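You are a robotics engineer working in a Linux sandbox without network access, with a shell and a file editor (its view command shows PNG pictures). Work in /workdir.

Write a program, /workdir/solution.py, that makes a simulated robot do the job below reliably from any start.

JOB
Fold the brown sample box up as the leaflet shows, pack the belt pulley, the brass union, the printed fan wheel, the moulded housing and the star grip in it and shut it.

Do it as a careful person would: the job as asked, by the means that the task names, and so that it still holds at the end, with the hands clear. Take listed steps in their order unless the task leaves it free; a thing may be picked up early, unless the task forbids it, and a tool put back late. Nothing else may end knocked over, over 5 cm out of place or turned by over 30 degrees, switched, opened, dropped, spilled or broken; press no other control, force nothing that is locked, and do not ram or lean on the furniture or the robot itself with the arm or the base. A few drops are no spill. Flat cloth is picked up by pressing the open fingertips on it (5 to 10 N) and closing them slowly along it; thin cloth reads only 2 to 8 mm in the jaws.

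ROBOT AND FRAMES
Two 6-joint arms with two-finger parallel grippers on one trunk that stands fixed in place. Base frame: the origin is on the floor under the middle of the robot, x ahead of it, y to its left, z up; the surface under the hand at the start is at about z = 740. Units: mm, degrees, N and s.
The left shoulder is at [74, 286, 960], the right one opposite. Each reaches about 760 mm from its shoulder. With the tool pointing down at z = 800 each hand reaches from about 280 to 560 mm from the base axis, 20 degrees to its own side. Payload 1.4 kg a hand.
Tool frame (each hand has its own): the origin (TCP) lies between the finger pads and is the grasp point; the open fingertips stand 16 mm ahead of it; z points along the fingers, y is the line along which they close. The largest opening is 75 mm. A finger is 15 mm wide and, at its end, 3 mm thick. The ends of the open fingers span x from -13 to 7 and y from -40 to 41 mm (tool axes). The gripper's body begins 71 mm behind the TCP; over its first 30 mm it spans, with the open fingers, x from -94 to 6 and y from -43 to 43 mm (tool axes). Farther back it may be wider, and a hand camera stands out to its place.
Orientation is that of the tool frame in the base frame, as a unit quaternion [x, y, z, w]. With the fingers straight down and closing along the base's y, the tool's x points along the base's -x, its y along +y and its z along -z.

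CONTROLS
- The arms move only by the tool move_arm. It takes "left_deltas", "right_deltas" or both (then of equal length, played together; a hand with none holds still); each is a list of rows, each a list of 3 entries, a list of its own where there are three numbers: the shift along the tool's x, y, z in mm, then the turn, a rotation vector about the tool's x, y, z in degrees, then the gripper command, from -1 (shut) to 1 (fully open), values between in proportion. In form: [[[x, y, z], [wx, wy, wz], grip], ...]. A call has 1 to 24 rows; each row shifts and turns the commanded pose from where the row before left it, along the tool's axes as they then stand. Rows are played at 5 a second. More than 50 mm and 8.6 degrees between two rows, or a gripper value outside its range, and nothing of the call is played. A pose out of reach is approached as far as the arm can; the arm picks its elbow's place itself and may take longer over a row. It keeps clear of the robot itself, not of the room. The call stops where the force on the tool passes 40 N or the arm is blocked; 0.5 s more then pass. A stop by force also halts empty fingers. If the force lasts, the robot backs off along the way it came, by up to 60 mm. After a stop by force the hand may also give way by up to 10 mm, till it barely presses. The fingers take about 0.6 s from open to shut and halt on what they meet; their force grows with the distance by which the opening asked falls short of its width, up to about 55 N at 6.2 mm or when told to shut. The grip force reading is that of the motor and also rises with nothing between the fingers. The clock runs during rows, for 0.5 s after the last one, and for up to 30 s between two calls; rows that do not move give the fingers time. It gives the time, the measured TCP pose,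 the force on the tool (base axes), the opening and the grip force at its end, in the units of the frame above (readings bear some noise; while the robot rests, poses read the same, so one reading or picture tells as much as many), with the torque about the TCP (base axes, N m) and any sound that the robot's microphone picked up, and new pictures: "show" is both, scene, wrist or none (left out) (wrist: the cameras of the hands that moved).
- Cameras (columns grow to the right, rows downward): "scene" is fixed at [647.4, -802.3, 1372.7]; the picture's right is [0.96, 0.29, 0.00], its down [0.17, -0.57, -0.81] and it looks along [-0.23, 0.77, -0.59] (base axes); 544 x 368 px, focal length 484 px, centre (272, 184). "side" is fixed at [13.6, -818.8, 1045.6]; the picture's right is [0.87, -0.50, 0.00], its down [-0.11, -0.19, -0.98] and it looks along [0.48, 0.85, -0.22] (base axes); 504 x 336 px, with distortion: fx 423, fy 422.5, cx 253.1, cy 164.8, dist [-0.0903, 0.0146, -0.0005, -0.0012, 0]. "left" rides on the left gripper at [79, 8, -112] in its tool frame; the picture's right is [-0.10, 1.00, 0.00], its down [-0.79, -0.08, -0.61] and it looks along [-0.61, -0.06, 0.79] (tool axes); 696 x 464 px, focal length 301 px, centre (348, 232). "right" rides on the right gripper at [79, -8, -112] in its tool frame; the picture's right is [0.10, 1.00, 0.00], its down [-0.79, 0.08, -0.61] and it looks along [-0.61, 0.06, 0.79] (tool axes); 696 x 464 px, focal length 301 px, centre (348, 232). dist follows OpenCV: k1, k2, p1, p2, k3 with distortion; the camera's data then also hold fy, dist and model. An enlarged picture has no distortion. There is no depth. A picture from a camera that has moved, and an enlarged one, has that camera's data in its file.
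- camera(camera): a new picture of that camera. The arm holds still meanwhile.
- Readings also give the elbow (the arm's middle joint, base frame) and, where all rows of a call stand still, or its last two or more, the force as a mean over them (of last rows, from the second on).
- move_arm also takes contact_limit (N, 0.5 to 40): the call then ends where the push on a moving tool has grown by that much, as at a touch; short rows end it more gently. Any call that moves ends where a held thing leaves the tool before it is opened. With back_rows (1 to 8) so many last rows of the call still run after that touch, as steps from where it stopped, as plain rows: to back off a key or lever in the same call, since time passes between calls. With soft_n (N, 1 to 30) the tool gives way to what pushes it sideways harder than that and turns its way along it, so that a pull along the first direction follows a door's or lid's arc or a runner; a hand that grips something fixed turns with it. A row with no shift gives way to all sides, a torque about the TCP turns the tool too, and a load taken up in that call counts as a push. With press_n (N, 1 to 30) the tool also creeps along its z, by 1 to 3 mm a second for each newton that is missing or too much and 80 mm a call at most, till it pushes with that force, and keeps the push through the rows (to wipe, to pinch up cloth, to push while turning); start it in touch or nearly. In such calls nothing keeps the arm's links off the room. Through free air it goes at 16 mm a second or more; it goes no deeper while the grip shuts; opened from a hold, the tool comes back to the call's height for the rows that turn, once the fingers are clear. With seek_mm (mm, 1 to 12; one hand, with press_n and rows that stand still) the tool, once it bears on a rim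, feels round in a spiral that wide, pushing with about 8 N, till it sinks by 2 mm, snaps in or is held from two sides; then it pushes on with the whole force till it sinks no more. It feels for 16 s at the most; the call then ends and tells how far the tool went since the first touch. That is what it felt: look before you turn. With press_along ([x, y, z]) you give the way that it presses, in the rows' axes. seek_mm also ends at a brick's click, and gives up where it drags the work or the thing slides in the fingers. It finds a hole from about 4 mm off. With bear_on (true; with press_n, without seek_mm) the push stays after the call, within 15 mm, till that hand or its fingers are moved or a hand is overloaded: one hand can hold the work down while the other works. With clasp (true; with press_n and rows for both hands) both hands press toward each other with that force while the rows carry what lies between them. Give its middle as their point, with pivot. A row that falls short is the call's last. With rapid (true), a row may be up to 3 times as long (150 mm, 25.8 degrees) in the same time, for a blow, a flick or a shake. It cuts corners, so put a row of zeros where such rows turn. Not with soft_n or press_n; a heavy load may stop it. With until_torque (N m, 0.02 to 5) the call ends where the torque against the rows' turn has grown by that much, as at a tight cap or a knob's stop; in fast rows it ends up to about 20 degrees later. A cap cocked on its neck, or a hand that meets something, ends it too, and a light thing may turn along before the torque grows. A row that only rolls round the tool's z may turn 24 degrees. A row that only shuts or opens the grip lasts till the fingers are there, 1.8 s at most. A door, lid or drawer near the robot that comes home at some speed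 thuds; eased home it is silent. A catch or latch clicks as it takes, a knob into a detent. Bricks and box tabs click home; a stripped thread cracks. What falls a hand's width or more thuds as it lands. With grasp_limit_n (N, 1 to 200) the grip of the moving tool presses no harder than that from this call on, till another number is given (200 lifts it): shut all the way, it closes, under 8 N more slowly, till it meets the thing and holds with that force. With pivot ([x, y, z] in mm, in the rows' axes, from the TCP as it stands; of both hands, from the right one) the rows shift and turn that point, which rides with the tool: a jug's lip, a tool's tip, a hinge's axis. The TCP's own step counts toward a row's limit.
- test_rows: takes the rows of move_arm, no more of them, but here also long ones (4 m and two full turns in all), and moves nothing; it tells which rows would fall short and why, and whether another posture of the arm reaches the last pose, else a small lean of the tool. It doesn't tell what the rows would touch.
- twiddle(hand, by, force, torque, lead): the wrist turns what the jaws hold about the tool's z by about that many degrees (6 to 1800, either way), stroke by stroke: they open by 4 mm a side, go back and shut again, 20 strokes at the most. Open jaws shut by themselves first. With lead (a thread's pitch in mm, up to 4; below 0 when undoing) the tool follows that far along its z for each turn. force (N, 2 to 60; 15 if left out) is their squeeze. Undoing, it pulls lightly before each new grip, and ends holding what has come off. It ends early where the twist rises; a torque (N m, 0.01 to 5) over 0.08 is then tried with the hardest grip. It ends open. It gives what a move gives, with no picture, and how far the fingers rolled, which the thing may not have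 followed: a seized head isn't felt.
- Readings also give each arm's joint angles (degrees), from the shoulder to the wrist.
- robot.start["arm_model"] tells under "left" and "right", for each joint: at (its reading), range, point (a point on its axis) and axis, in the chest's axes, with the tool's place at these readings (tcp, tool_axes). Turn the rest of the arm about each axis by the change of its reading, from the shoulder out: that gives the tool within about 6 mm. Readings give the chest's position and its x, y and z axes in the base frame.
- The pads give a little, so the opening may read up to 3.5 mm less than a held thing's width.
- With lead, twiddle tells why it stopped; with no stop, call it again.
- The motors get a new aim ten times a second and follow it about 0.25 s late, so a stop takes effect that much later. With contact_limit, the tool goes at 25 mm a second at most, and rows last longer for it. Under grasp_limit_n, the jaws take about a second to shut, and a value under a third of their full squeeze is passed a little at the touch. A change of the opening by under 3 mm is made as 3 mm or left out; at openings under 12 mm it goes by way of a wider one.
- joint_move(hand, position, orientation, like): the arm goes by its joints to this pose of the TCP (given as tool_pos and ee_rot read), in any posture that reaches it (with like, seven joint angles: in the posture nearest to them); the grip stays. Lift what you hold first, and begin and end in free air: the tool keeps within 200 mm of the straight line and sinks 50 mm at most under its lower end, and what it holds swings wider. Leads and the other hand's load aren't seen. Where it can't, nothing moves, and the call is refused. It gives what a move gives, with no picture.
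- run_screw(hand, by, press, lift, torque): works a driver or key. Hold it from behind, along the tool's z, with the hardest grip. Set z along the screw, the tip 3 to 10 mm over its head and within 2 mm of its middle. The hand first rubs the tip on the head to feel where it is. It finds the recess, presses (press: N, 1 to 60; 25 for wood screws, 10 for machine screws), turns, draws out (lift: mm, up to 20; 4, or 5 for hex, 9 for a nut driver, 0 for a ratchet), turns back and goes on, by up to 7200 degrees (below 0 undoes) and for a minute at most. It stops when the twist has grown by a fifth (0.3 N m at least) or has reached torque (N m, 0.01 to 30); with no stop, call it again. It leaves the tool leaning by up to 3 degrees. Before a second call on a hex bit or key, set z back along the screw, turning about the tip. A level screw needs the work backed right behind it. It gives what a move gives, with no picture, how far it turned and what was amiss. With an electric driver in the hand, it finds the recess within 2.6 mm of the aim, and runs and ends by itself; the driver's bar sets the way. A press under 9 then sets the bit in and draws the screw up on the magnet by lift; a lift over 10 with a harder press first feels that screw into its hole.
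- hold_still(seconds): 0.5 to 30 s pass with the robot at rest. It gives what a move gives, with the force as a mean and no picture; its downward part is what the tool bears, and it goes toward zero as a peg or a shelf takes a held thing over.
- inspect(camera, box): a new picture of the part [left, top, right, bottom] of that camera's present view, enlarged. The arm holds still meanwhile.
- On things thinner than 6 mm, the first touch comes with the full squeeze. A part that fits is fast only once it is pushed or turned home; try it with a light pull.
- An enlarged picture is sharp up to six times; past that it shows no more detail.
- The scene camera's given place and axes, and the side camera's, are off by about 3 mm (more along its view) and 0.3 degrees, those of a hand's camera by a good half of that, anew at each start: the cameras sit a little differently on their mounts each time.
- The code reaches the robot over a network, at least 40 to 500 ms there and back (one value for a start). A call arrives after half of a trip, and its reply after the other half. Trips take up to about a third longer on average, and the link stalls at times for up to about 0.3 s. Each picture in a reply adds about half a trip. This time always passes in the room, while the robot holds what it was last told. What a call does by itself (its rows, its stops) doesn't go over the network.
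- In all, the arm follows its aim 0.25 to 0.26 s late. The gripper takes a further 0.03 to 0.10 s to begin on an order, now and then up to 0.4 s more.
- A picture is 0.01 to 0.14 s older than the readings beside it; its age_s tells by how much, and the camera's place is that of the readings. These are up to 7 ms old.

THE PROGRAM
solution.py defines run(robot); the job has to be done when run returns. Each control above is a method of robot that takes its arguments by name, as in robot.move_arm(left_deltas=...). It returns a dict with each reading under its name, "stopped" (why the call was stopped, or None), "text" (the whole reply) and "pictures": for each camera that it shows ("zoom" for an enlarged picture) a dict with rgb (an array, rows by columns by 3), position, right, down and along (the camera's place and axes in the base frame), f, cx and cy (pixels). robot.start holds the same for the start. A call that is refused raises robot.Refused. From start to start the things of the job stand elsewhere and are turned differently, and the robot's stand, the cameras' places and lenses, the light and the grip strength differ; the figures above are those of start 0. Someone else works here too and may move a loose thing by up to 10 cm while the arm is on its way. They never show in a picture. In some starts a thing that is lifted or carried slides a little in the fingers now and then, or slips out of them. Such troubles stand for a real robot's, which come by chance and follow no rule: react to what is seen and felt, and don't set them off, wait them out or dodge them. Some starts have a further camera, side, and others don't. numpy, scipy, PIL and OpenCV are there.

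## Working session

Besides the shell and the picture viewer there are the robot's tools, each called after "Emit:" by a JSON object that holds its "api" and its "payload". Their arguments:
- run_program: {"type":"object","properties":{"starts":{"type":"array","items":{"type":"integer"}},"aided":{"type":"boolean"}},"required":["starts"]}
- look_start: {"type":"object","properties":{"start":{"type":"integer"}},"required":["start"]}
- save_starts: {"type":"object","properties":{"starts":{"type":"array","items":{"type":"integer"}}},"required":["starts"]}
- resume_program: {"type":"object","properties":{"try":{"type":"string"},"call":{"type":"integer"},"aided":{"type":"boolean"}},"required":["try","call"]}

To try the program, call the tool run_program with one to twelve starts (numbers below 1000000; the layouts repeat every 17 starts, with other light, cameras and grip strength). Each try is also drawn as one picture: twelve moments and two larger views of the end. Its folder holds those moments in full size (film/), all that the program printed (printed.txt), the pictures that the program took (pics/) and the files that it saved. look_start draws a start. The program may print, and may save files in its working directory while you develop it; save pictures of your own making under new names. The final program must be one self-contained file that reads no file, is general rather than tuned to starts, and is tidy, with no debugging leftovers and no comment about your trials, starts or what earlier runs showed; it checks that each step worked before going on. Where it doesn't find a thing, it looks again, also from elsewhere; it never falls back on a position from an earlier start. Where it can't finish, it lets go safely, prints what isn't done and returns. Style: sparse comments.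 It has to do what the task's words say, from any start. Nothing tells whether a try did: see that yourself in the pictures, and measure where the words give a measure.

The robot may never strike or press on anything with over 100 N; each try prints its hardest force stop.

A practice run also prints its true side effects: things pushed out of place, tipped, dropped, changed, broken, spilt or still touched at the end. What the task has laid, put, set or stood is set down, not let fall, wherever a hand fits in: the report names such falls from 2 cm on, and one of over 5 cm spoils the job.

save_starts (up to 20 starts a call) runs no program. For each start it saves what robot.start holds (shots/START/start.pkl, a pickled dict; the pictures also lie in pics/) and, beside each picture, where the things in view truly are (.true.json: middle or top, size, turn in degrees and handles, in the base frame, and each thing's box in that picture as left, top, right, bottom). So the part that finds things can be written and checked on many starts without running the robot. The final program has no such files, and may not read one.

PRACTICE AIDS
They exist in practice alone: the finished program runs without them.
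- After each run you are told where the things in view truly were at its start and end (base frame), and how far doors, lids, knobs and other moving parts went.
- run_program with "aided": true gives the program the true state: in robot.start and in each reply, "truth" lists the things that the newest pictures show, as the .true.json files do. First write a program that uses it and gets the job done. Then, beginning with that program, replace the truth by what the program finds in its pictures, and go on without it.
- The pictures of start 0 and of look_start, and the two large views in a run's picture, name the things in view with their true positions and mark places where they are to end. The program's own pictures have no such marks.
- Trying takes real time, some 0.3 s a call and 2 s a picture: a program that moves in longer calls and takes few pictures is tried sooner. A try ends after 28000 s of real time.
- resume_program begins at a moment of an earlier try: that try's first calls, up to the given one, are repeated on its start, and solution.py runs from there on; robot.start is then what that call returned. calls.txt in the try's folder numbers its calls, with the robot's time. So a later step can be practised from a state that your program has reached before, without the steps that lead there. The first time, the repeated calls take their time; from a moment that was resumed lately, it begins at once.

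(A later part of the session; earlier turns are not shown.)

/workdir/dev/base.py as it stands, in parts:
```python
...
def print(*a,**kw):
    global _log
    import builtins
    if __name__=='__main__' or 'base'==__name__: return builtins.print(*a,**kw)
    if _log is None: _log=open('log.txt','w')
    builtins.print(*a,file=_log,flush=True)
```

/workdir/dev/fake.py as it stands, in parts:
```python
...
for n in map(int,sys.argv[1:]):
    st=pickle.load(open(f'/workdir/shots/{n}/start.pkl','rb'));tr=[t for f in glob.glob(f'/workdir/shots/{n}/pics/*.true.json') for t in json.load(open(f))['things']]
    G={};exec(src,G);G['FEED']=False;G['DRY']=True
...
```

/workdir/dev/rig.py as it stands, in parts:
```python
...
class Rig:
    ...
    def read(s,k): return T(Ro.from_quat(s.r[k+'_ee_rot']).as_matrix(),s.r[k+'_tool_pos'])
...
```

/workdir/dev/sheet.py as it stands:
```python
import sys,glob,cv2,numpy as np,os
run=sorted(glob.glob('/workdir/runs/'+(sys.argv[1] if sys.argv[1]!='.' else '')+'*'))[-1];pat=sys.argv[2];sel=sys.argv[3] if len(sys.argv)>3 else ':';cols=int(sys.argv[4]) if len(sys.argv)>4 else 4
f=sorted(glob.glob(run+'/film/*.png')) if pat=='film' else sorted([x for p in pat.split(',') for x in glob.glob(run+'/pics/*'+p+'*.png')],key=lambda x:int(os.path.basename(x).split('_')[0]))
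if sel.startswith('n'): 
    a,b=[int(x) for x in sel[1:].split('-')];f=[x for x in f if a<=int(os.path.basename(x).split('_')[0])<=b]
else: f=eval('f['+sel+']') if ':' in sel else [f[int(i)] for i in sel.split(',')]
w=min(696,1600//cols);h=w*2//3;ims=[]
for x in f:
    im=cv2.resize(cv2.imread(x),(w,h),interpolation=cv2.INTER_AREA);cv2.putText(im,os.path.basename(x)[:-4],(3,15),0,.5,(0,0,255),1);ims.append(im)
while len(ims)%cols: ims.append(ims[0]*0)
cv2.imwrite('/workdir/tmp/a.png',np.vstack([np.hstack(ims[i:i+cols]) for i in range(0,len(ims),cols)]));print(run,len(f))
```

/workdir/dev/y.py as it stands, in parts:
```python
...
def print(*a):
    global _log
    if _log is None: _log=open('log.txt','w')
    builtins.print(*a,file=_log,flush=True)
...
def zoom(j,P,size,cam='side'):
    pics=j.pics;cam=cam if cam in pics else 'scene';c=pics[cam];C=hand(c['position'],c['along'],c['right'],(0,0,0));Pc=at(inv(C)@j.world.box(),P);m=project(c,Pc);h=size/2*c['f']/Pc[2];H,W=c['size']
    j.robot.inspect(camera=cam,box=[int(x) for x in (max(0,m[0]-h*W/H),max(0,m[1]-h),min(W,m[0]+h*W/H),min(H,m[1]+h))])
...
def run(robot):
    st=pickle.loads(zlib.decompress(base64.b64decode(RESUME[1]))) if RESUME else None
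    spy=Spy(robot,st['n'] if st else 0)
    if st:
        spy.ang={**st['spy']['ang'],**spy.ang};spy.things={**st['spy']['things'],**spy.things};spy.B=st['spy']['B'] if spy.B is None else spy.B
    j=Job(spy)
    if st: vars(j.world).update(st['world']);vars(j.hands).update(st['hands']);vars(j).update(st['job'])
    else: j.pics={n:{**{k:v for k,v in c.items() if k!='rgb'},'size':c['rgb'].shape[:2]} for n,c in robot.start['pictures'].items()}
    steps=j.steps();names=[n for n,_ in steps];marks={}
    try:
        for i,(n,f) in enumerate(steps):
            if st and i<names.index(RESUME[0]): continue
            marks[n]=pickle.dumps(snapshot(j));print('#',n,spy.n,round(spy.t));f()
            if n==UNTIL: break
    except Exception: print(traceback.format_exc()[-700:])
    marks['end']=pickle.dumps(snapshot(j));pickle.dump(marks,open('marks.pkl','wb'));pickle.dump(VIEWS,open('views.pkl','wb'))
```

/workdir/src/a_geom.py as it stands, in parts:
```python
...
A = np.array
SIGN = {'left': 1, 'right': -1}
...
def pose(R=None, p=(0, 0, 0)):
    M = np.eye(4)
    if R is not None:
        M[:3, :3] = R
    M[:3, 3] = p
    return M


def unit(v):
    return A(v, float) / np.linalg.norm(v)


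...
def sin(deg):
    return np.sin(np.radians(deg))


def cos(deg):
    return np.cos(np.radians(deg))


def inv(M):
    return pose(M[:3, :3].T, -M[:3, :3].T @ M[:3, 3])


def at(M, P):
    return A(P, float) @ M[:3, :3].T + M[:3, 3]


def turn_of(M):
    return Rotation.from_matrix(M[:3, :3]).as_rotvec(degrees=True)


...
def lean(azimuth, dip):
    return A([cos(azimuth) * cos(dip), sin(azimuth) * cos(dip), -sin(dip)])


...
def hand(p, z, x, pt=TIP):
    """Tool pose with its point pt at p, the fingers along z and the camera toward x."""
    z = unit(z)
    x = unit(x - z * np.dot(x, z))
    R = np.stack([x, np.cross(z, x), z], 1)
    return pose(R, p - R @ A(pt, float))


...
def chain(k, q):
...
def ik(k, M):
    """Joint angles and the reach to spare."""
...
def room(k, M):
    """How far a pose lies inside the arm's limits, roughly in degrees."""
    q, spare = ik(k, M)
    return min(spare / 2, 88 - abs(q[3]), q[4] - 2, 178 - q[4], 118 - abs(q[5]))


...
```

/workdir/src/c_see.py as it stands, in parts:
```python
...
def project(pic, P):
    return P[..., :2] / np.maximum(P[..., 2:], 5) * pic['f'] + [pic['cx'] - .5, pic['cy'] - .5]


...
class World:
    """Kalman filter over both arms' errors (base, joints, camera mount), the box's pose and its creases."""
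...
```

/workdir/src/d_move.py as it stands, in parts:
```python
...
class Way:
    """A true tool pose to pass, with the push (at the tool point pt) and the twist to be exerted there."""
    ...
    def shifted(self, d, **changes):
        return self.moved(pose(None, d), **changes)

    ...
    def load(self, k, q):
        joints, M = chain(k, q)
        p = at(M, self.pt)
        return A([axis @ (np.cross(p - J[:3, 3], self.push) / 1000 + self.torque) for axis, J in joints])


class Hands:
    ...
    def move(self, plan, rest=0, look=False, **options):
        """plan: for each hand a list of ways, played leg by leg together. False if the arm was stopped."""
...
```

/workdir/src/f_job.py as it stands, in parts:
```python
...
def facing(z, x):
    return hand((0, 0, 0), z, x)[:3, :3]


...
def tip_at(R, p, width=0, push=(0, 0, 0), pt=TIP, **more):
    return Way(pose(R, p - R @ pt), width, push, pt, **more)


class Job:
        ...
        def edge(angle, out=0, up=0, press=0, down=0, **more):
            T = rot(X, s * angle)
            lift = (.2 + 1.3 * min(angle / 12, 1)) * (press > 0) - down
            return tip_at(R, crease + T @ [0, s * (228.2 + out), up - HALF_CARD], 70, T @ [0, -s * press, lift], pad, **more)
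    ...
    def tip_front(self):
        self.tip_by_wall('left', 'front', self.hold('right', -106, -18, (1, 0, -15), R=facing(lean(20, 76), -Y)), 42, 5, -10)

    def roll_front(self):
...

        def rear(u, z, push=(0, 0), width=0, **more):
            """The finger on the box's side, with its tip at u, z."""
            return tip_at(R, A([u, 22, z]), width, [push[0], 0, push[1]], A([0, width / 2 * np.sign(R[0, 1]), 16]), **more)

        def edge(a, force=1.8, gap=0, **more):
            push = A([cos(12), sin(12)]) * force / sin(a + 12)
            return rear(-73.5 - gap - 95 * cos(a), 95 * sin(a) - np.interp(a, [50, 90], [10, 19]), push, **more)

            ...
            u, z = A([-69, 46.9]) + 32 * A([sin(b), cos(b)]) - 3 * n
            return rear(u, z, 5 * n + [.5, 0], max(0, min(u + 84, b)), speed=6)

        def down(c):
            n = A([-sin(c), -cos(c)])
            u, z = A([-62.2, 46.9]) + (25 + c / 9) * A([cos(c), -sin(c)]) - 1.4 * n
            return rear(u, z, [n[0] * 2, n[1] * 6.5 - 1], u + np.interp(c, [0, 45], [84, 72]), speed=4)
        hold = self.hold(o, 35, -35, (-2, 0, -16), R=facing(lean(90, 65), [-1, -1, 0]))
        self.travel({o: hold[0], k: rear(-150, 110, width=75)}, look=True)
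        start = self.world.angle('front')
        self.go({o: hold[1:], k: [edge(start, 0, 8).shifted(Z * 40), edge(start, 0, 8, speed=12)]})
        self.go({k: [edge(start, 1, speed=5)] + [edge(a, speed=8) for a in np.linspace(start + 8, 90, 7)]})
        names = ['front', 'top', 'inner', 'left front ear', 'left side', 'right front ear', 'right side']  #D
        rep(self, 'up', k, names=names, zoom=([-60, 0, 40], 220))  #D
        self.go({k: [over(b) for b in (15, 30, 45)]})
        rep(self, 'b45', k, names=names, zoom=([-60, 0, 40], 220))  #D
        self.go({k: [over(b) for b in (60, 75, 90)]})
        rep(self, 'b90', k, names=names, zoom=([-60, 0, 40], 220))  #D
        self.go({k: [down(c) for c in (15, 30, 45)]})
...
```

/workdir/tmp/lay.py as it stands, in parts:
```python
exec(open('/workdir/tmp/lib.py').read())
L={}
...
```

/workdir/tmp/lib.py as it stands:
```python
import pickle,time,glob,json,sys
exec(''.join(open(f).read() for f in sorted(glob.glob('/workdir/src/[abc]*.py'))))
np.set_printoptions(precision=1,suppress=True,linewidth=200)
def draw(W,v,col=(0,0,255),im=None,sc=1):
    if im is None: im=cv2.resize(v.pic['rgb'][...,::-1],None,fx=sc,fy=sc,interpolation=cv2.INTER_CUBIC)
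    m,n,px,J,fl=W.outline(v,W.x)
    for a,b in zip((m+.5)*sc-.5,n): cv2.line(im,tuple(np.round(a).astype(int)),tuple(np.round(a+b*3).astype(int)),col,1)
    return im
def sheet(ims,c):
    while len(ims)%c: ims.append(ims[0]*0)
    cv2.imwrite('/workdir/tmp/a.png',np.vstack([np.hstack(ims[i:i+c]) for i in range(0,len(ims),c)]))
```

Emit:
{"api": "run_program", "payload": {"starts": [13]}}

```text
start 13: the program ran to its end; ended at 18 s after 73 calls; force stops 0; side effects: none; picture: runs/025_start13/film.png
truly, at the start (base frame, mm): brown sample box middle [404.0, -59.0, 741.0], turned -89.0 degrees; belt pulley middle [320.0, 217.0, 748.0], turned -58.0 degrees; brown sample box inside top [406.0, -59.0, 743.0], turned -89.0 degrees; brass union middle [452.0, 261.0, 749.0], turned -21.0 degrees; printed fan wheel middle [285.0, -249.0, 749.0], turned -98.0 degrees; moulded housing middle [430.0, -262.0, 748.0], turned 105.0 degrees; star grip middle [356.0, -331.0, 749.0], turned -88.0 degrees; brown sample box right front ear middle [313.0, -175.0, 741.0], turned to -0.0 degrees (shut 90.0, open 0.0); brown sample box right side middle [407.0, -173.0, 741.0], turned to 0.0 degrees (shut 90.0, open 0.0); brown sample box left front ear middle [307.0, 53.0, 741.0], turned to -0.0 degrees (shut 90.0, open 0.0); brown sample box front wall middle [312.0, -61.0, 741.0], turned to -0.0 degrees (shut 90.0, open 0.0); brown sample box wall top middle [286.0, -62.0, 741.0], turned to -0.0 degrees (shut 90.0, open 0.0); brown sample box inner wall middle [261.0, -62.0, 741.0], turned to 0.0 degrees (shut 90.0, open 0.0); brown sample box right back ear middle [498.0, -170.0, 741.0], turned to 0.0 degrees (shut 90.0, open 0.0); brown sample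 box left side middle [401.0, 55.0, 741.0], turned to 0.0 degrees (shut 90.0, open 0.0); brown sample box back wall middle [496.0, -56.0, 741.0], turned to -0.0 degrees (shut 90.0, open 0.0)
truly, at the end (base frame, mm): brown sample box middle [404.0, -59.0, 741.0], turned -89.0 degrees; belt pulley middle [320.0, 217.0, 748.0], turned -58.0 degrees; brown sample box inside top [406.0, -59.0, 743.0], turned -89.0 degrees; brass union middle [452.0, 261.0, 749.0], turned -21.0 degrees; printed fan wheel middle [285.0, -249.0, 749.0], turned -98.0 degrees; moulded housing middle [430.0, -262.0, 748.0], turned 105.0 degrees; star grip middle [356.0, -331.0, 749.0], turned -88.0 degrees; brown sample box left front ear middle [307.0, 53.0, 741.0], turned to -0.0 degrees (shut 90.0, open 0.0); brown sample box left side middle [401.0, 55.0, 741.0], turned to 0.0 degrees (shut 90.0, open 0.0); brown sample box right front ear middle [313.0, -175.0, 741.0], turned to -0.0 degrees (shut 90.0, open 0.0); brown sample box right side middle [407.0, -173.0, 741.0], turned to 0.0 degrees (shut 90.0, open 0.0); brown sample box front wall middle [312.0, -61.0, 741.0], turned to -0.0 degrees (shut 90.0, open 0.0); brown sample box wall top middle [286.0, -62.0, 741.0], turned to -0.0 degrees (shut 90.0, open 0.0); brown sample box inner wall middle [261.0, -62.0, 741.0], turned to 0.0 degrees (shut 90.0, open 0.0); brown sample box left back ear middle [492.0, 58.0, 741.0], turned to 0.0 degrees (shut 90.0, open 0.0); brown sample box right back ear middle [498.0, -170.0, 741.0], turned to 0.0 degrees (shut 90.0, open 0.0)
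truly, parts that move: brown sample box right front ear turns from 90 (shut) to 0 (open) degrees: -0 at the start, -0 to -0 on the way, -0 at the end; brown sample box right side turns from 90 (shut) to 0 (open) degrees: 0 at the start, 0 to 0 on the way, 0 at the end; brown sample box left front ear turns from 90 (shut) to 0 (open) degrees: -0 at the start, -0 to -0 on the way, -0 at the end; brown sample box front wall turns from 90 (shut) to 0 (open) degrees: -0 at the start, -0 to -0 on the way, -0 at the end; brown sample box wall top turns from 90 (shut) to 0 (open) degrees: -0 at the start, -0 to -0 on the way, -0 at the end; brown sample box inner wall turns from 90 (shut) to 0 (open) degrees: 0 at the start, 0 to 0 on the way, 0 at the end; brown sample box right back ear turns from 90 (shut) to 0 (open) degrees: 0 at the start, 0 to 0 on the way, 0 at the end; brown sample box left side turns from 90 (shut) to 0 (open) degrees: 0 at the start, 0 to 0 on the way, 0 at the end
```

```bash
cd /workdir; dev/lg
```

```text
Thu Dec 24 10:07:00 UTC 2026
== runs/025_start13
left hand would fall short: row 13, 14, 15, 16, 17, 18, 19, 20, 21, 22 (row 13: the arm would meet the robot's body; short by 5.0 mm and 0.0 degrees; no clear posture reaches the last pose from here)
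camY -60 (204, 'B') (196, 'B') (172, 'B') (164, 'B') - -
camY 22 (204, 'B') (196, 'B') (172, 'B') (164, 'B') - -
camY 100 (204, 'B') (196, 'B') (172, 'B') (164, 'B') - -
camY 170 (204, 'B') (196, 'B') (172, 'B') (164, 'B') - -
camY80 -60 (220, 'B') (220, 'B') (188, 'B') (172, 'B') - -
camY80 22 (220, 'B') (220, 'B') (188, 'B') (172, 'B') - -
camY80 100 (220, 'B') (220, 'B') (188, 'B') (172, 'B') - -
camY80 170 (220, 'B') (220, 'B') (188, 'B') (172, 'B') - -
cam-X -60 (164, 'B') (164, 'B') (164, 'B') (164, 'B') - -
cam-X 22 (164, 'B') (164, 'B') (164, 'B') (164, 'B') - -
cam-X 100 (164, 'B') (164, 'B') (164, 'B') (164, 'B') - -
cam-X 170 (164, 'B') (164, 'B') (164, 'B') (164, 'B') - -
```

```bash
cd /workdir; tail -3 runs/024_start13/calls.txt | cut -c1-400; python3 dev/sheet.py 024 film -2: 2
```

```text
79 222.1 s move_arm
80 223.8 s move_arm
81 228.1 s move_arm
/workdir/runs/024_start13 2
```

View /workdir/tmp/a.png

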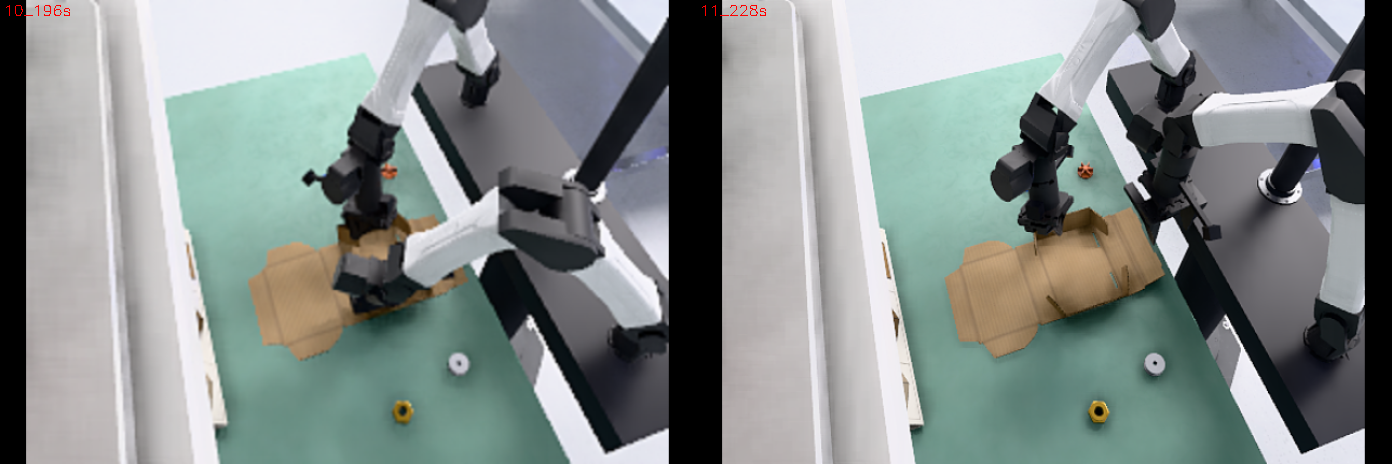

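```bash
cd /workdir; cat > tmp/top.py <<'E'
exec(open('tmp/lib.py').read())
def topview(pic,x0=100,x1=900,y0=-500,y1=500,res=2.5,z=740):
    xs=np.arange(x1,x0,-res);ys=np.arange(y1,y0,-res);G=np.stack([*np.meshgrid(xs,ys,indexing='ij'),np.full((len(xs),len(ys)),z)],-1)
    C=hand(pic['position'],pic['along'],pic['right'],(0,0,0));m=project(pic,at(inv(C),G)).astype(np.float32)
    return cv2.remap(pic['rgb'][...,::-1].copy(),m[...,0],m[...,1],cv2.INTER_LINEAR)
if __name__=='__main__':
    ims=[]
    for n in range(17):
        st=pickle.load(open(f'shots/{n}/start.pkl','rb'));im=topview(st['pictures']['scene'],res=3.2)
        for x in(670,700): cv2.line(im,(0,int((900-x)/3.2)),(400,int((900-x)/3.2)),(0,0,255),1)
        cv2.putText(im,str(n),(3,20),0,.7,(0,255,255),2);ims.append(im)
    sheet(ims,6)
E
python3 tmp/top.py
```

```text
(no output)
```

View /workdir/tmp/a.png

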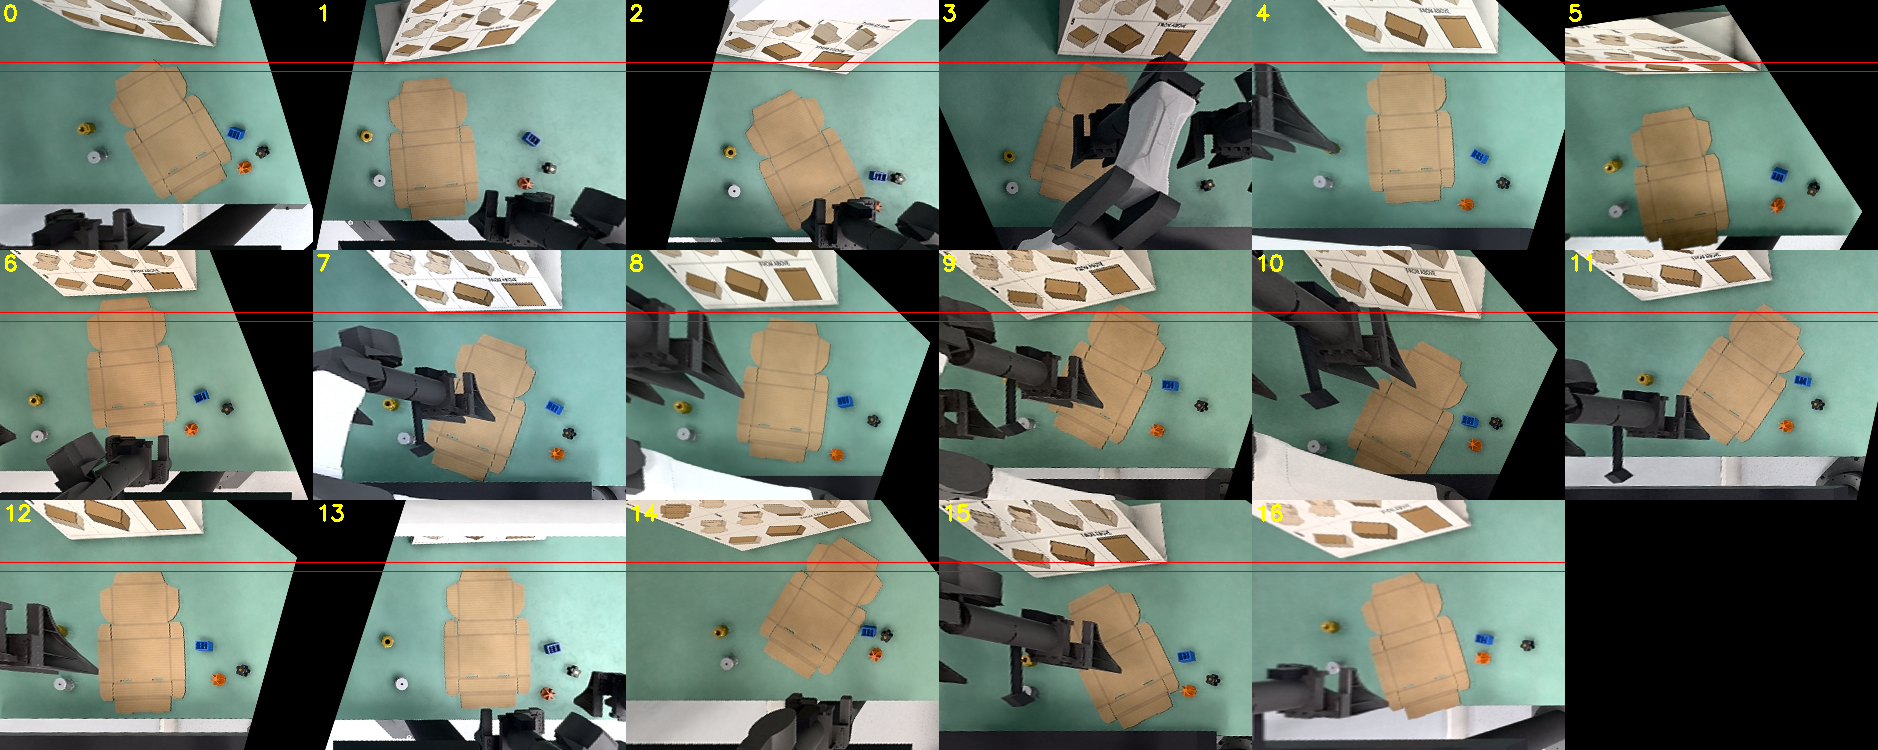

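```bash
cd /workdir; python3 - <<'E'
s=open('src/f_job.py').read()
s=s.replace("42, 5, -10)","55, 5, -10)")
s=s.replace("def rear(u, z, push=(0, 0), width=0, **more):","def rear(u, z, push=(0, 0), width=0, dip=88, **more):")
s=s.replace("return tip_at(R, A([u, 22, z]), width, [push[0], 0, push[1]],","return tip_at(facing(lean(0, dip), Y), A([u, 22, z]), width, [push[0], 0, push[1]],")
s=s.replace("np.interp(a, [50, 90], [10, 19]), push, **more)","np.interp(a, [30, 90], [8, 19]), push,\n                        dip=np.interp(a, [28, 50], [96, 88]), **more)")
s=s.replace("push = A([cos(12), sin(12)]) * force / sin(a + 12)","push = A([cos(8), sin(8)]) * force / sin(a + 8)")
s=s.replace("rear(-150, 110, width=75)","rear(-95, 120, width=75)").replace("[edge(start, 0, 8).shifted(Z * 40), edge(start, 0, 8, speed=12)]","[rear(-140, 100), edge(start, 0, 6).shifted(Z * 30), edge(start, 0, 6, speed=12)]")
open('src/f_job.py','w').write(s)
E
dev/b "from=023_start13:tip front"
```

```text
resume 023_start13 call 72
```

Emit:
{"api": "resume_program", "payload": {"try": "023_start13", "call": 72, "aided": true}}

```text
start 13: the program ran to its end; ended at 256 s after 24 calls; force stops 0; side effects: none; picture: runs/026_start13/film.png
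truly, at the start (base frame, mm): brown sample box middle [404.0, -59.0, 741.0], turned -89.0 degrees; belt pulley middle [320.0, 217.0, 748.0], turned -58.0 degrees; brown sample box inside top [406.0, -59.0, 743.0], turned -89.0 degrees; brass union middle [452.0, 261.0, 749.0], turned -21.0 degrees; printed fan wheel middle [285.0, -249.0, 749.0], turned -98.0 degrees; moulded housing middle [430.0, -262.0, 748.0], turned 105.0 degrees; star grip middle [356.0, -331.0, 749.0], turned -88.0 degrees; brown sample box right front ear middle [313.0, -175.0, 741.0], turned to -0.0 degrees (shut 90.0, open 0.0); brown sample box right side middle [407.0, -173.0, 741.0], turned to 0.0 degrees (shut 90.0, open 0.0); brown sample box left front ear middle [307.0, 53.0, 741.0], turned to -0.0 degrees (shut 90.0, open 0.0); brown sample box front wall middle [312.0, -61.0, 741.0], turned to -0.0 degrees (shut 90.0, open 0.0); brown sample box wall top middle [286.0, -62.0, 741.0], turned to -0.0 degrees (shut 90.0, open 0.0); brown sample box inner wall middle [261.0, -62.0, 741.0], turned to 0.0 degrees (shut 90.0, open 0.0); brown sample box right back ear middle [498.0, -170.0, 741.0], turned to 0.0 degrees (shut 90.0, open 0.0); brown sample box left side middle [401.0, 55.0, 741.0], turned to 0.0 degrees (shut 90.0, open 0.0); brown sample box back wall middle [496.0, -56.0, 741.0], turned to -0.0 degrees (shut 90.0, open 0.0)
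truly, at the end (base frame, mm): brown sample box middle [392.0, -20.0, 741.0], turned -90.0 degrees; belt pulley middle [320.0, 217.0, 748.0], turned -58.0 degrees; brown sample box inside top [394.0, -20.0, 743.0], turned -90.0 degrees; brass union middle [452.0, 261.0, 749.0], turned -21.0 degrees; printed fan wheel middle [285.0, -249.0, 749.0], turned -98.0 degrees; moulded housing middle [430.0, -262.0, 748.0], turned 105.0 degrees; star grip middle [356.0, -331.0, 749.0], turned -88.0 degrees; brown sample box right back ear middle [465.0, -96.0, 771.0], turned to 74.2 degrees (shut 90.0, open 0.0); brown sample box right side middle [392.0, -119.0, 763.0], turned to 70.4 degrees (shut 90.0, open 0.0); brown sample box back wall middle [484.0, -20.0, 742.0], turned to 0.0 degrees (shut 90.0, open 0.0); brown sample box inner wall middle [251.0, -20.0, 759.0], turned to -0.0 degrees (shut 90.0, open 0.0); brown sample box wall top middle [276.0, -20.0, 753.0], turned to -0.1 degrees (shut 90.0, open 0.0); brown sample box left front ear middle [318.0, 54.0, 772.0], turned to 72.0 degrees (shut 90.0, open 0.0); brown sample box front wall middle [301.0, -20.0, 747.0], turned to 13.9 degrees (shut 90.0, open 0.0); brown sample box right front ear middle [318.0, -93.0, 772.0], turned to 72.3 degrees (shut 90.0, open 0.0); brown sample box left back ear middle [469.0, 58.0, 770.0], turned to 63.3 degrees (shut 90.0, open 0.0)
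truly, parts that move: brown sample box right front ear turns from 90 (shut) to 0 (open) degrees: -0 at the start, -0 to 73 on the way, 72.3 at the end; brown sample box right side turns from 90 (shut) to 0 (open) degrees: 0 at the start, 0 to 70.5 on the way, 70.4 at the end; brown sample box left front ear turns from 90 (shut) to 0 (open) degrees: -0 at the start, -0 to 72.7 on the way, 72 at the end; brown sample box front wall turns from 90 (shut) to 0 (open) degrees: -0 at the start, -0.1 to 46.9 on the way, 13.9 at the end; brown sample box wall top turns from 90 (shut) to 0 (open) degrees: -0 at the start, -0.1 to 2.3 on the way, -0.1 at the end; brown sample box inner wall turns from 90 (shut) to 0 (open) degrees: 0 at the start, 0 to 0 on the way, -0 at the end; brown sample box right back ear turns from 90 (shut) to 0 (open) degrees: 0 at the start, 0 to 74.3 on the way, 74.2 at the end; brown sample box left side turns from 90 (shut) to 0 (open) degrees: 0 at the start, 0 to 72.5 on the way, 70.5 at the end
```

```bash
cd /workdir; dev/lg; python3 dev/sheet.py . zoom -6: 3
```

```text
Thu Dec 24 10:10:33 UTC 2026
== runs/026_start13
# tip front 72 205
SHORT 76 left hand out of reach, approached as far as the arm can: row 14 (row 14: the arm would meet the other arm; short by 4.0 mm and 3.0 degrees)
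76 top | -36 98 73 | F -6 1 -1 w 2 | dB -17 -3 -0 48 | 46.5 71.4
80 set | dB 7 -8 -1 0 | 14.6 70.5
# front 80 226
  look 81 right 177 [-1.8  6.2 -0.4]
SHORT 83 left hand out of reach, approached as far as the arm can: row 16 (row 16: the arm would meet the other arm; short by 5.0 mm and 0.0 degrees)
83 up | -103 18 78 | F 2 -2 -1 w 0 | dB 4 -2 -0 0 | 14.6 1.1 -0.0 72.0 (70.5) 72.3 70.4
SHORT 85 left hand out of reach, approached as far as the arm can: row 1 (row 1: the arm would meet the other arm; short by 6.0 mm and 1.0 degrees)
85 b45 | -104 18 80 | F 1 -2 1 w 15 | dB 4 -2 -0 0 | 14.6 1.1 -0.0 72.0 (70.5) 72.3 70.4
87 b90 | -129 28 56 | F -1 -0 -1 w 48 | dB 4 -2 -0 0 | 14.6 1.1 -0.0 72.0 (70.5) 72.3 70.4
89 c45 | -145 32 31 | F -1 -0 -1 w 32 | dB 4 -2 -0 0 | 14.6 1.1 -0.0 72.0 (70.5) 72.3 70.4
91 c90 | -151 31 25 | F -2 1 1 w 11 | dB 4 -2 -0 0 | 13.9 -0.1 -0.0 72.0 (70.5) 72.3 70.4
93 shut | -138 26 28 | F 1 -0 0 w 0 | dB 4 -2 -0 0 | 13.9 -0.1 -0.0 72.0 (70.5) 72.3 70.4
95 free | -125 24 88 | F 0 1 -0 w 40 | dB 4 -2 -0 0 | 13.9 -0.1 -0.0 72.0 (70.5) 72.3 70.4
/workdir/runs/026_start13 6
```

View /workdir/tmp/a.png

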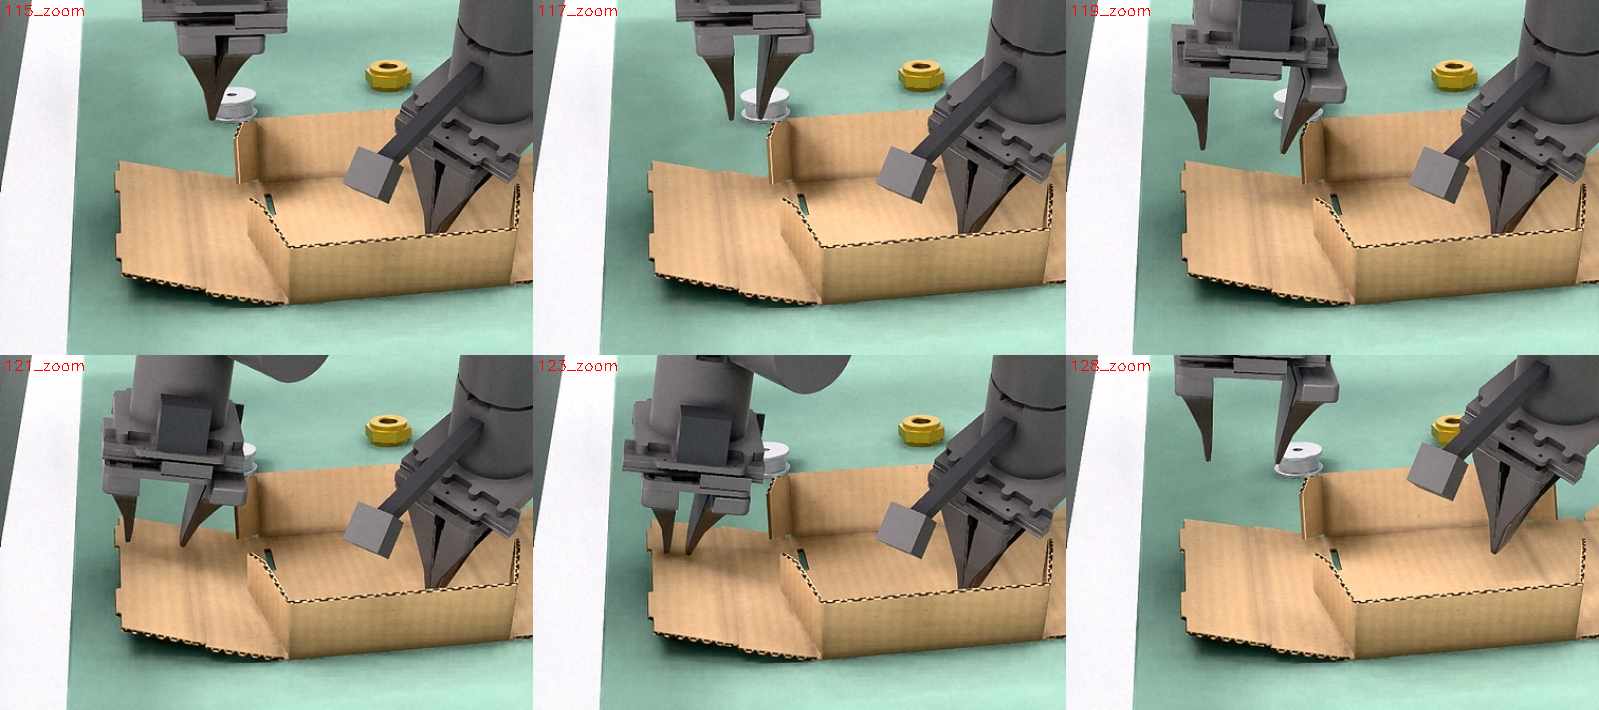

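```bash
cd /workdir; cat > dev/p2.py <<'E'
def run(robot):
    import re
    w=World(740);h=Hands(robot,w);rng=np.random.default_rng(1);out=[]
    h.move({k:Way(hand([350,220*s,860],-Z,-X),0,swing=True) for k,s in SIGN.items()})
    def rnd(k,y):
        while True:
            z=unit(-Z+np.r_[rng.normal(0,.3),rng.normal(-.2*SIGN[k],.3),0]);a=rng.uniform(0,360)
            M=hand([rng.uniform(290,470),y,rng.uniform(745,850)],z,[cos(a),sin(a),0])
            if room(k,M)>4: return M
    while len(out)<420:
        Rr=rnd('right',rng.uniform(-110,10));L=rnd('left',Rr[1,3]+rng.uniform(-30,30))
        Ls=[pose(None,Y*d)@L for d in np.arange(230,0,-10.)]
        if min(room('left',M) for M in Ls)<3: continue
        rows={}
        for k,Ms in(('left',[Ls[0]]+Ls),('right',[pose(None,-Y*60)@Rr]+[Rr]*len(Ls))):
            M=h.sent[k];rows[k]=[]
            for N in Ms: D=inv(M)@N;M=N;rows[k].append([D[:3,3].tolist(),turn_of(D).tolist(),-1])
        try: t=robot.test_rows(left_deltas=rows['left'],right_deltas=rows['right'])['text']
        except robot.Refused as e: out.append(None);continue
        out.append((Ls,Rr,t))
    pickle.dump(out,open('probe.pkl','wb'))
E
dev/b add=dev/p2.py
```

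```text
(no output)
```

Emit:
{"api": "run_program", "payload": {"starts": [13], "aided": true}}

```text
start 13: the program ran to its end; ended at 98 s after 421 calls; force stops 0; side effects: none; picture: runs/027_start13/film.png
truly, at the start (base frame, mm): brown sample box middle [404.0, -59.0, 741.0], turned -89.0 degrees; belt pulley middle [320.0, 217.0, 748.0], turned -58.0 degrees; brown sample box inside top [406.0, -59.0, 743.0], turned -89.0 degrees; brass union middle [452.0, 261.0, 749.0], turned -21.0 degrees; printed fan wheel middle [285.0, -249.0, 749.0], turned -98.0 degrees; moulded housing middle [430.0, -262.0, 748.0], turned 105.0 degrees; star grip middle [356.0, -331.0, 749.0], turned -88.0 degrees; brown sample box right front ear middle [313.0, -175.0, 741.0], turned to -0.0 degrees (shut 90.0, open 0.0); brown sample box right side middle [407.0, -173.0, 741.0], turned to 0.0 degrees (shut 90.0, open 0.0); brown sample box left front ear middle [307.0, 53.0, 741.0], turned to -0.0 degrees (shut 90.0, open 0.0); brown sample box front wall middle [312.0, -61.0, 741.0], turned to -0.0 degrees (shut 90.0, open 0.0); brown sample box wall top middle [286.0, -62.0, 741.0], turned to -0.0 degrees (shut 90.0, open 0.0); brown sample box inner wall middle [261.0, -62.0, 741.0], turned to 0.0 degrees (shut 90.0, open 0.0); brown sample box right back ear middle [498.0, -170.0, 741.0], turned to 0.0 degrees (shut 90.0, open 0.0); brown sample box left side middle [401.0, 55.0, 741.0], turned to 0.0 degrees (shut 90.0, open 0.0); brown sample box back wall middle [496.0, -56.0, 741.0], turned to -0.0 degrees (shut 90.0, open 0.0)
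truly, at the end (base frame, mm): brown sample box middle [404.0, -59.0, 741.0], turned -89.0 degrees; belt pulley middle [320.0, 217.0, 748.0], turned -58.0 degrees; brown sample box inside top [406.0, -59.0, 743.0], turned -89.0 degrees; brass union middle [452.0, 261.0, 749.0], turned -21.0 degrees; printed fan wheel middle [285.0, -249.0, 749.0], turned -98.0 degrees; moulded housing middle [430.0, -262.0, 748.0], turned 105.0 degrees; star grip middle [356.0, -331.0, 749.0], turned -88.0 degrees; brown sample box right front ear middle [313.0, -175.0, 741.0], turned to -0.0 degrees (shut 90.0, open 0.0); brown sample box right side middle [407.0, -173.0, 741.0], turned to 0.0 degrees (shut 90.0, open 0.0); brown sample box right back ear middle [498.0, -170.0, 741.0], turned to 0.0 degrees (shut 90.0, open 0.0); brown sample box front wall middle [312.0, -61.0, 741.0], turned to -0.0 degrees (shut 90.0, open 0.0); brown sample box wall top middle [286.0, -62.0, 741.0], turned to -0.0 degrees (shut 90.0, open 0.0); brown sample box left side middle [401.0, 55.0, 741.0], turned to 0.0 degrees (shut 90.0, open 0.0); brown sample box left front ear middle [307.0, 53.0, 741.0], turned to -0.0 degrees (shut 90.0, open 0.0); brown sample box inner wall middle [261.0, -62.0, 741.0], turned to 0.0 degrees (shut 90.0, open 0.0); brown sample box left back ear middle [492.0, 58.0, 741.0], turned to 0.0 degrees (shut 90.0, open 0.0)
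truly, parts that move: brown sample box right front ear turns from 90 (shut) to 0 (open) degrees: -0 at the start, -0 to -0 on the way, -0 at the end; brown sample box right side turns from 90 (shut) to 0 (open) degrees: 0 at the start, 0 to 0 on the way, 0 at the end; brown sample box left front ear turns from 90 (shut) to 0 (open) degrees: -0 at the start, -0 to -0 on the way, -0 at the end; brown sample box front wall turns from 90 (shut) to 0 (open) degrees: -0 at the start, -0 to -0 on the way, -0 at the end; brown sample box wall top turns from 90 (shut) to 0 (open) degrees: -0 at the start, -0 to -0 on the way, -0 at the end; brown sample box inner wall turns from 90 (shut) to 0 (open) degrees: 0 at the start, 0 to 0 on the way, 0 at the end; brown sample box right back ear turns from 90 (shut) to 0 (open) degrees: 0 at the start, 0 to 0 on the way, 0 at the end; brown sample box left side turns from 90 (shut) to 0 (open) degrees: 0 at the start, 0 to 0 on the way, 0 at the end
```

```bash
cd /workdir; python3 - <<'E'
import pickle,glob
o=pickle.load(open(sorted(glob.glob('runs/027*/probe.pkl'))[-1],'rb'))
print(len(o),sum(x is None for x in o))
for x in [x for x in o if x][:6]: print(x[2][:330].replace('\n',' | '))
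E
```

```text
420 0
right hand would fall short: row 1 (row 1: joint 6 at its end (1 is at the shoulder); short by 2.0 mm and 3.0 degrees; another posture of the arm reaches the last pose)
every row is in reach
every row is in reach
left hand would fall short: row 19, 20, 21, 22, 23, 24 (row 19: the arm would meet the other arm; short by 9.0 mm and 0.0 degrees; another posture of the arm reaches the last pose)
left hand would fall short: row 23, 24 (row 23: the arm would meet the other arm; short by 7.0 mm and 0.0 degrees; another posture of the arm reaches the last pose)
every row is in reach
```

```bash
cd /workdir; cat > tmp/cap.py <<'E'
exec(open('tmp/lib.py').read())
import re
from scipy.optimize import least_squares
o=pickle.load(open(sorted(glob.glob('runs/027*/probe.pkl'))[-1],'rb'))
Bd=[];Fr=[]
for Ls,Rr,t in o:
    if 'every row' in t: Fr.append((Ls[-1],Rr));continue
    m=re.search(r'left hand would fall short: [^(]*\(row (\d+): the arm would meet the other arm; short by ([\d.]+) mm and ([\d.]+)',t)
    if m and 'right hand' not in t and int(m.group(1))>2 and float(m.group(2))<=11: Bd.append((pose(None,Y*float(m.group(2)))@Ls[int(m.group(1))-2],Rr))
print(len(Bd),len(Fr))
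def pts(k,M):
    J=chain(k,ik(k,M)[0])[0];return [J[2][1][:3,3],J[3][1][:3,3],J[4][1][:3,3],M]
def spheres(k,M):
    E,J4,J5,M=pts(k,M)
    S=[E+(J4-E)*t for t in np.linspace(0,1,11)]+[J4+(J5-J4)*t for t in(.33,.67,1)]+[at(M,[-44,0,z]) for z in np.arange(-150,1,15)]+[at(M,[0,0,z]) for z in (-60,-30,0)]
    return A(S)
from scipy.spatial.distance import cdist
D=A([cdist(spheres('left',L),spheres('right',R)) for L,R in Bd]);DF=A([cdist(spheres('left',L),spheres('right',R)) for L,R in Fr])
def cl(r,D): return (D-r[:,None]-r[None]).reshape(len(D),-1).min(1)
r0=np.full(D.shape[1],50.)
for it in range(3):
    f=least_squares(lambda r:np.r_[cl(r,D),np.minimum(cl(r,DF),0),.05*np.diff(r)],r0,loss='soft_l1',f_scale=2);r0=f.x
print(r0);c=cl(r0,D);print(np.percentile(c,[0,5,25,50,75,95,100]),np.percentile(cl(r0,DF),[0,5,25]))
i=(D-r0[:,None]-r0[None]).reshape(len(D),-1).argmin(1);print(np.bincount(np.r_[i//len(r0),i%len(r0)],minlength=len(r0)))
E
python3 tmp/cap.py
```

```text
250 128
[ 50.   48.8  25.4  26.   20.   28.3  30.1  54.6  50.6  49.8  38.9  59.5  70.6  60.6  65.4  52.7  45.5  35.8  38.9  20.   -2.5   0.6  -4.6 -28.  -15.6  36.2  10.2   4.4]
[-33.2 -14.1  -5.5   1.   12.6  44.1  74.5] [-23.  -17.4   1.5]
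[  0   0   0   0   0   0   0   8   0   0   0   2 186   0 187   0   0   0  38   0   0   0   0   0   0  78   0   1]
```

```bash
cd /workdir; cat > tmp/cap2.py <<'E'
src=open('tmp/cap.py').read();exec(src[:src.index('def pts')])
def frames(k,M):
    J=chain(k,ik(k,M)[0])[0];return A([J[2][1]@pose(None,(-60,0,245)),J[3][1],J[4][1],M])
FB=A([[frames('left',L),frames('right',R)] for L,R in Bd]);FF=A([[frames('left',L),frames('right',R)] for L,R in Fr])
def cl(p,link,F,arg=False):
    p=p.reshape(-1,4);M=F[:,:,link];P=np.einsum('nkiab,ib->nkia',M[...,:3,:3],p[:,:3])+M[...,:3,3]
    d=(np.linalg.norm(P[:,0,:,None]-P[:,1,None],axis=-1)-p[:,3,None]-p[:,3]).reshape(len(F),-1)
    return d.argmin(1) if arg else d.min(1)
rng=np.random.default_rng(0);best=None
base=A([[0,0,0,45],[0,0,-60,40],[-60,0,74,45],[50,0,74,40],[0,0,30,40],[0,0,0,45],[0,0,50,45],[-44,0,-80,50],[-44,0,-120,45],[0,0,-40,20]],float);link=A([0,0,1,1,1,2,2,3,3,3])
for t in range(14):
    p0=((best[1].reshape(-1,4) if best and t%2 else base)+rng.normal(0,1,base.shape)*[15,10,15,5]).ravel()
    f=least_squares(lambda p:np.r_[cl(p,link,FB),np.minimum(cl(p,link,FF),0),.04*(p-base.ravel())],p0,loss='soft_l1',f_scale=2,max_nfev=60)
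    if best is None or f.cost<best[0]: best=(f.cost,f.x)
p=best[1];print(best[0]);i=cl(p,link,FB,True);n=len(link)
print(np.c_[link,p.reshape(-1,4),np.bincount(np.r_[i//n,i%n],minlength=n)].round());print(np.percentile(cl(p,link,FB),[0,5,25,50,75,95,100]),np.percentile(cl(p,link,FF),[0,5,25]))
E
python3 tmp/cap2.py
```

```text
250 128
1504.4043980164206
[[   0.  -33.  -25.   82.    7.   24.]
 [   0.   22.    2. -100.   26.    7.]
 [   1.  -65.   -1.   75.   36.  241.]
 [   1.   -8.   -1.   24.   48.   43.]
 [   1.    3.   -1.   -3.   52.   27.]
 [   2.    0.   -2.   18.   32.   26.]
 [   2.  -19.   54.   73.    6.   22.]
 [   3.  -97.   -8.  -73.   10.   33.]
 [   3.  -26.  -34.  -35.   12.   22.]
 [   3.   91.   -4. -119.    9.   55.]]
[-10.6  -6.8  -2.3   0.1   3.2  13.3  43.3] [-6.1 -1.3  9.8]
```

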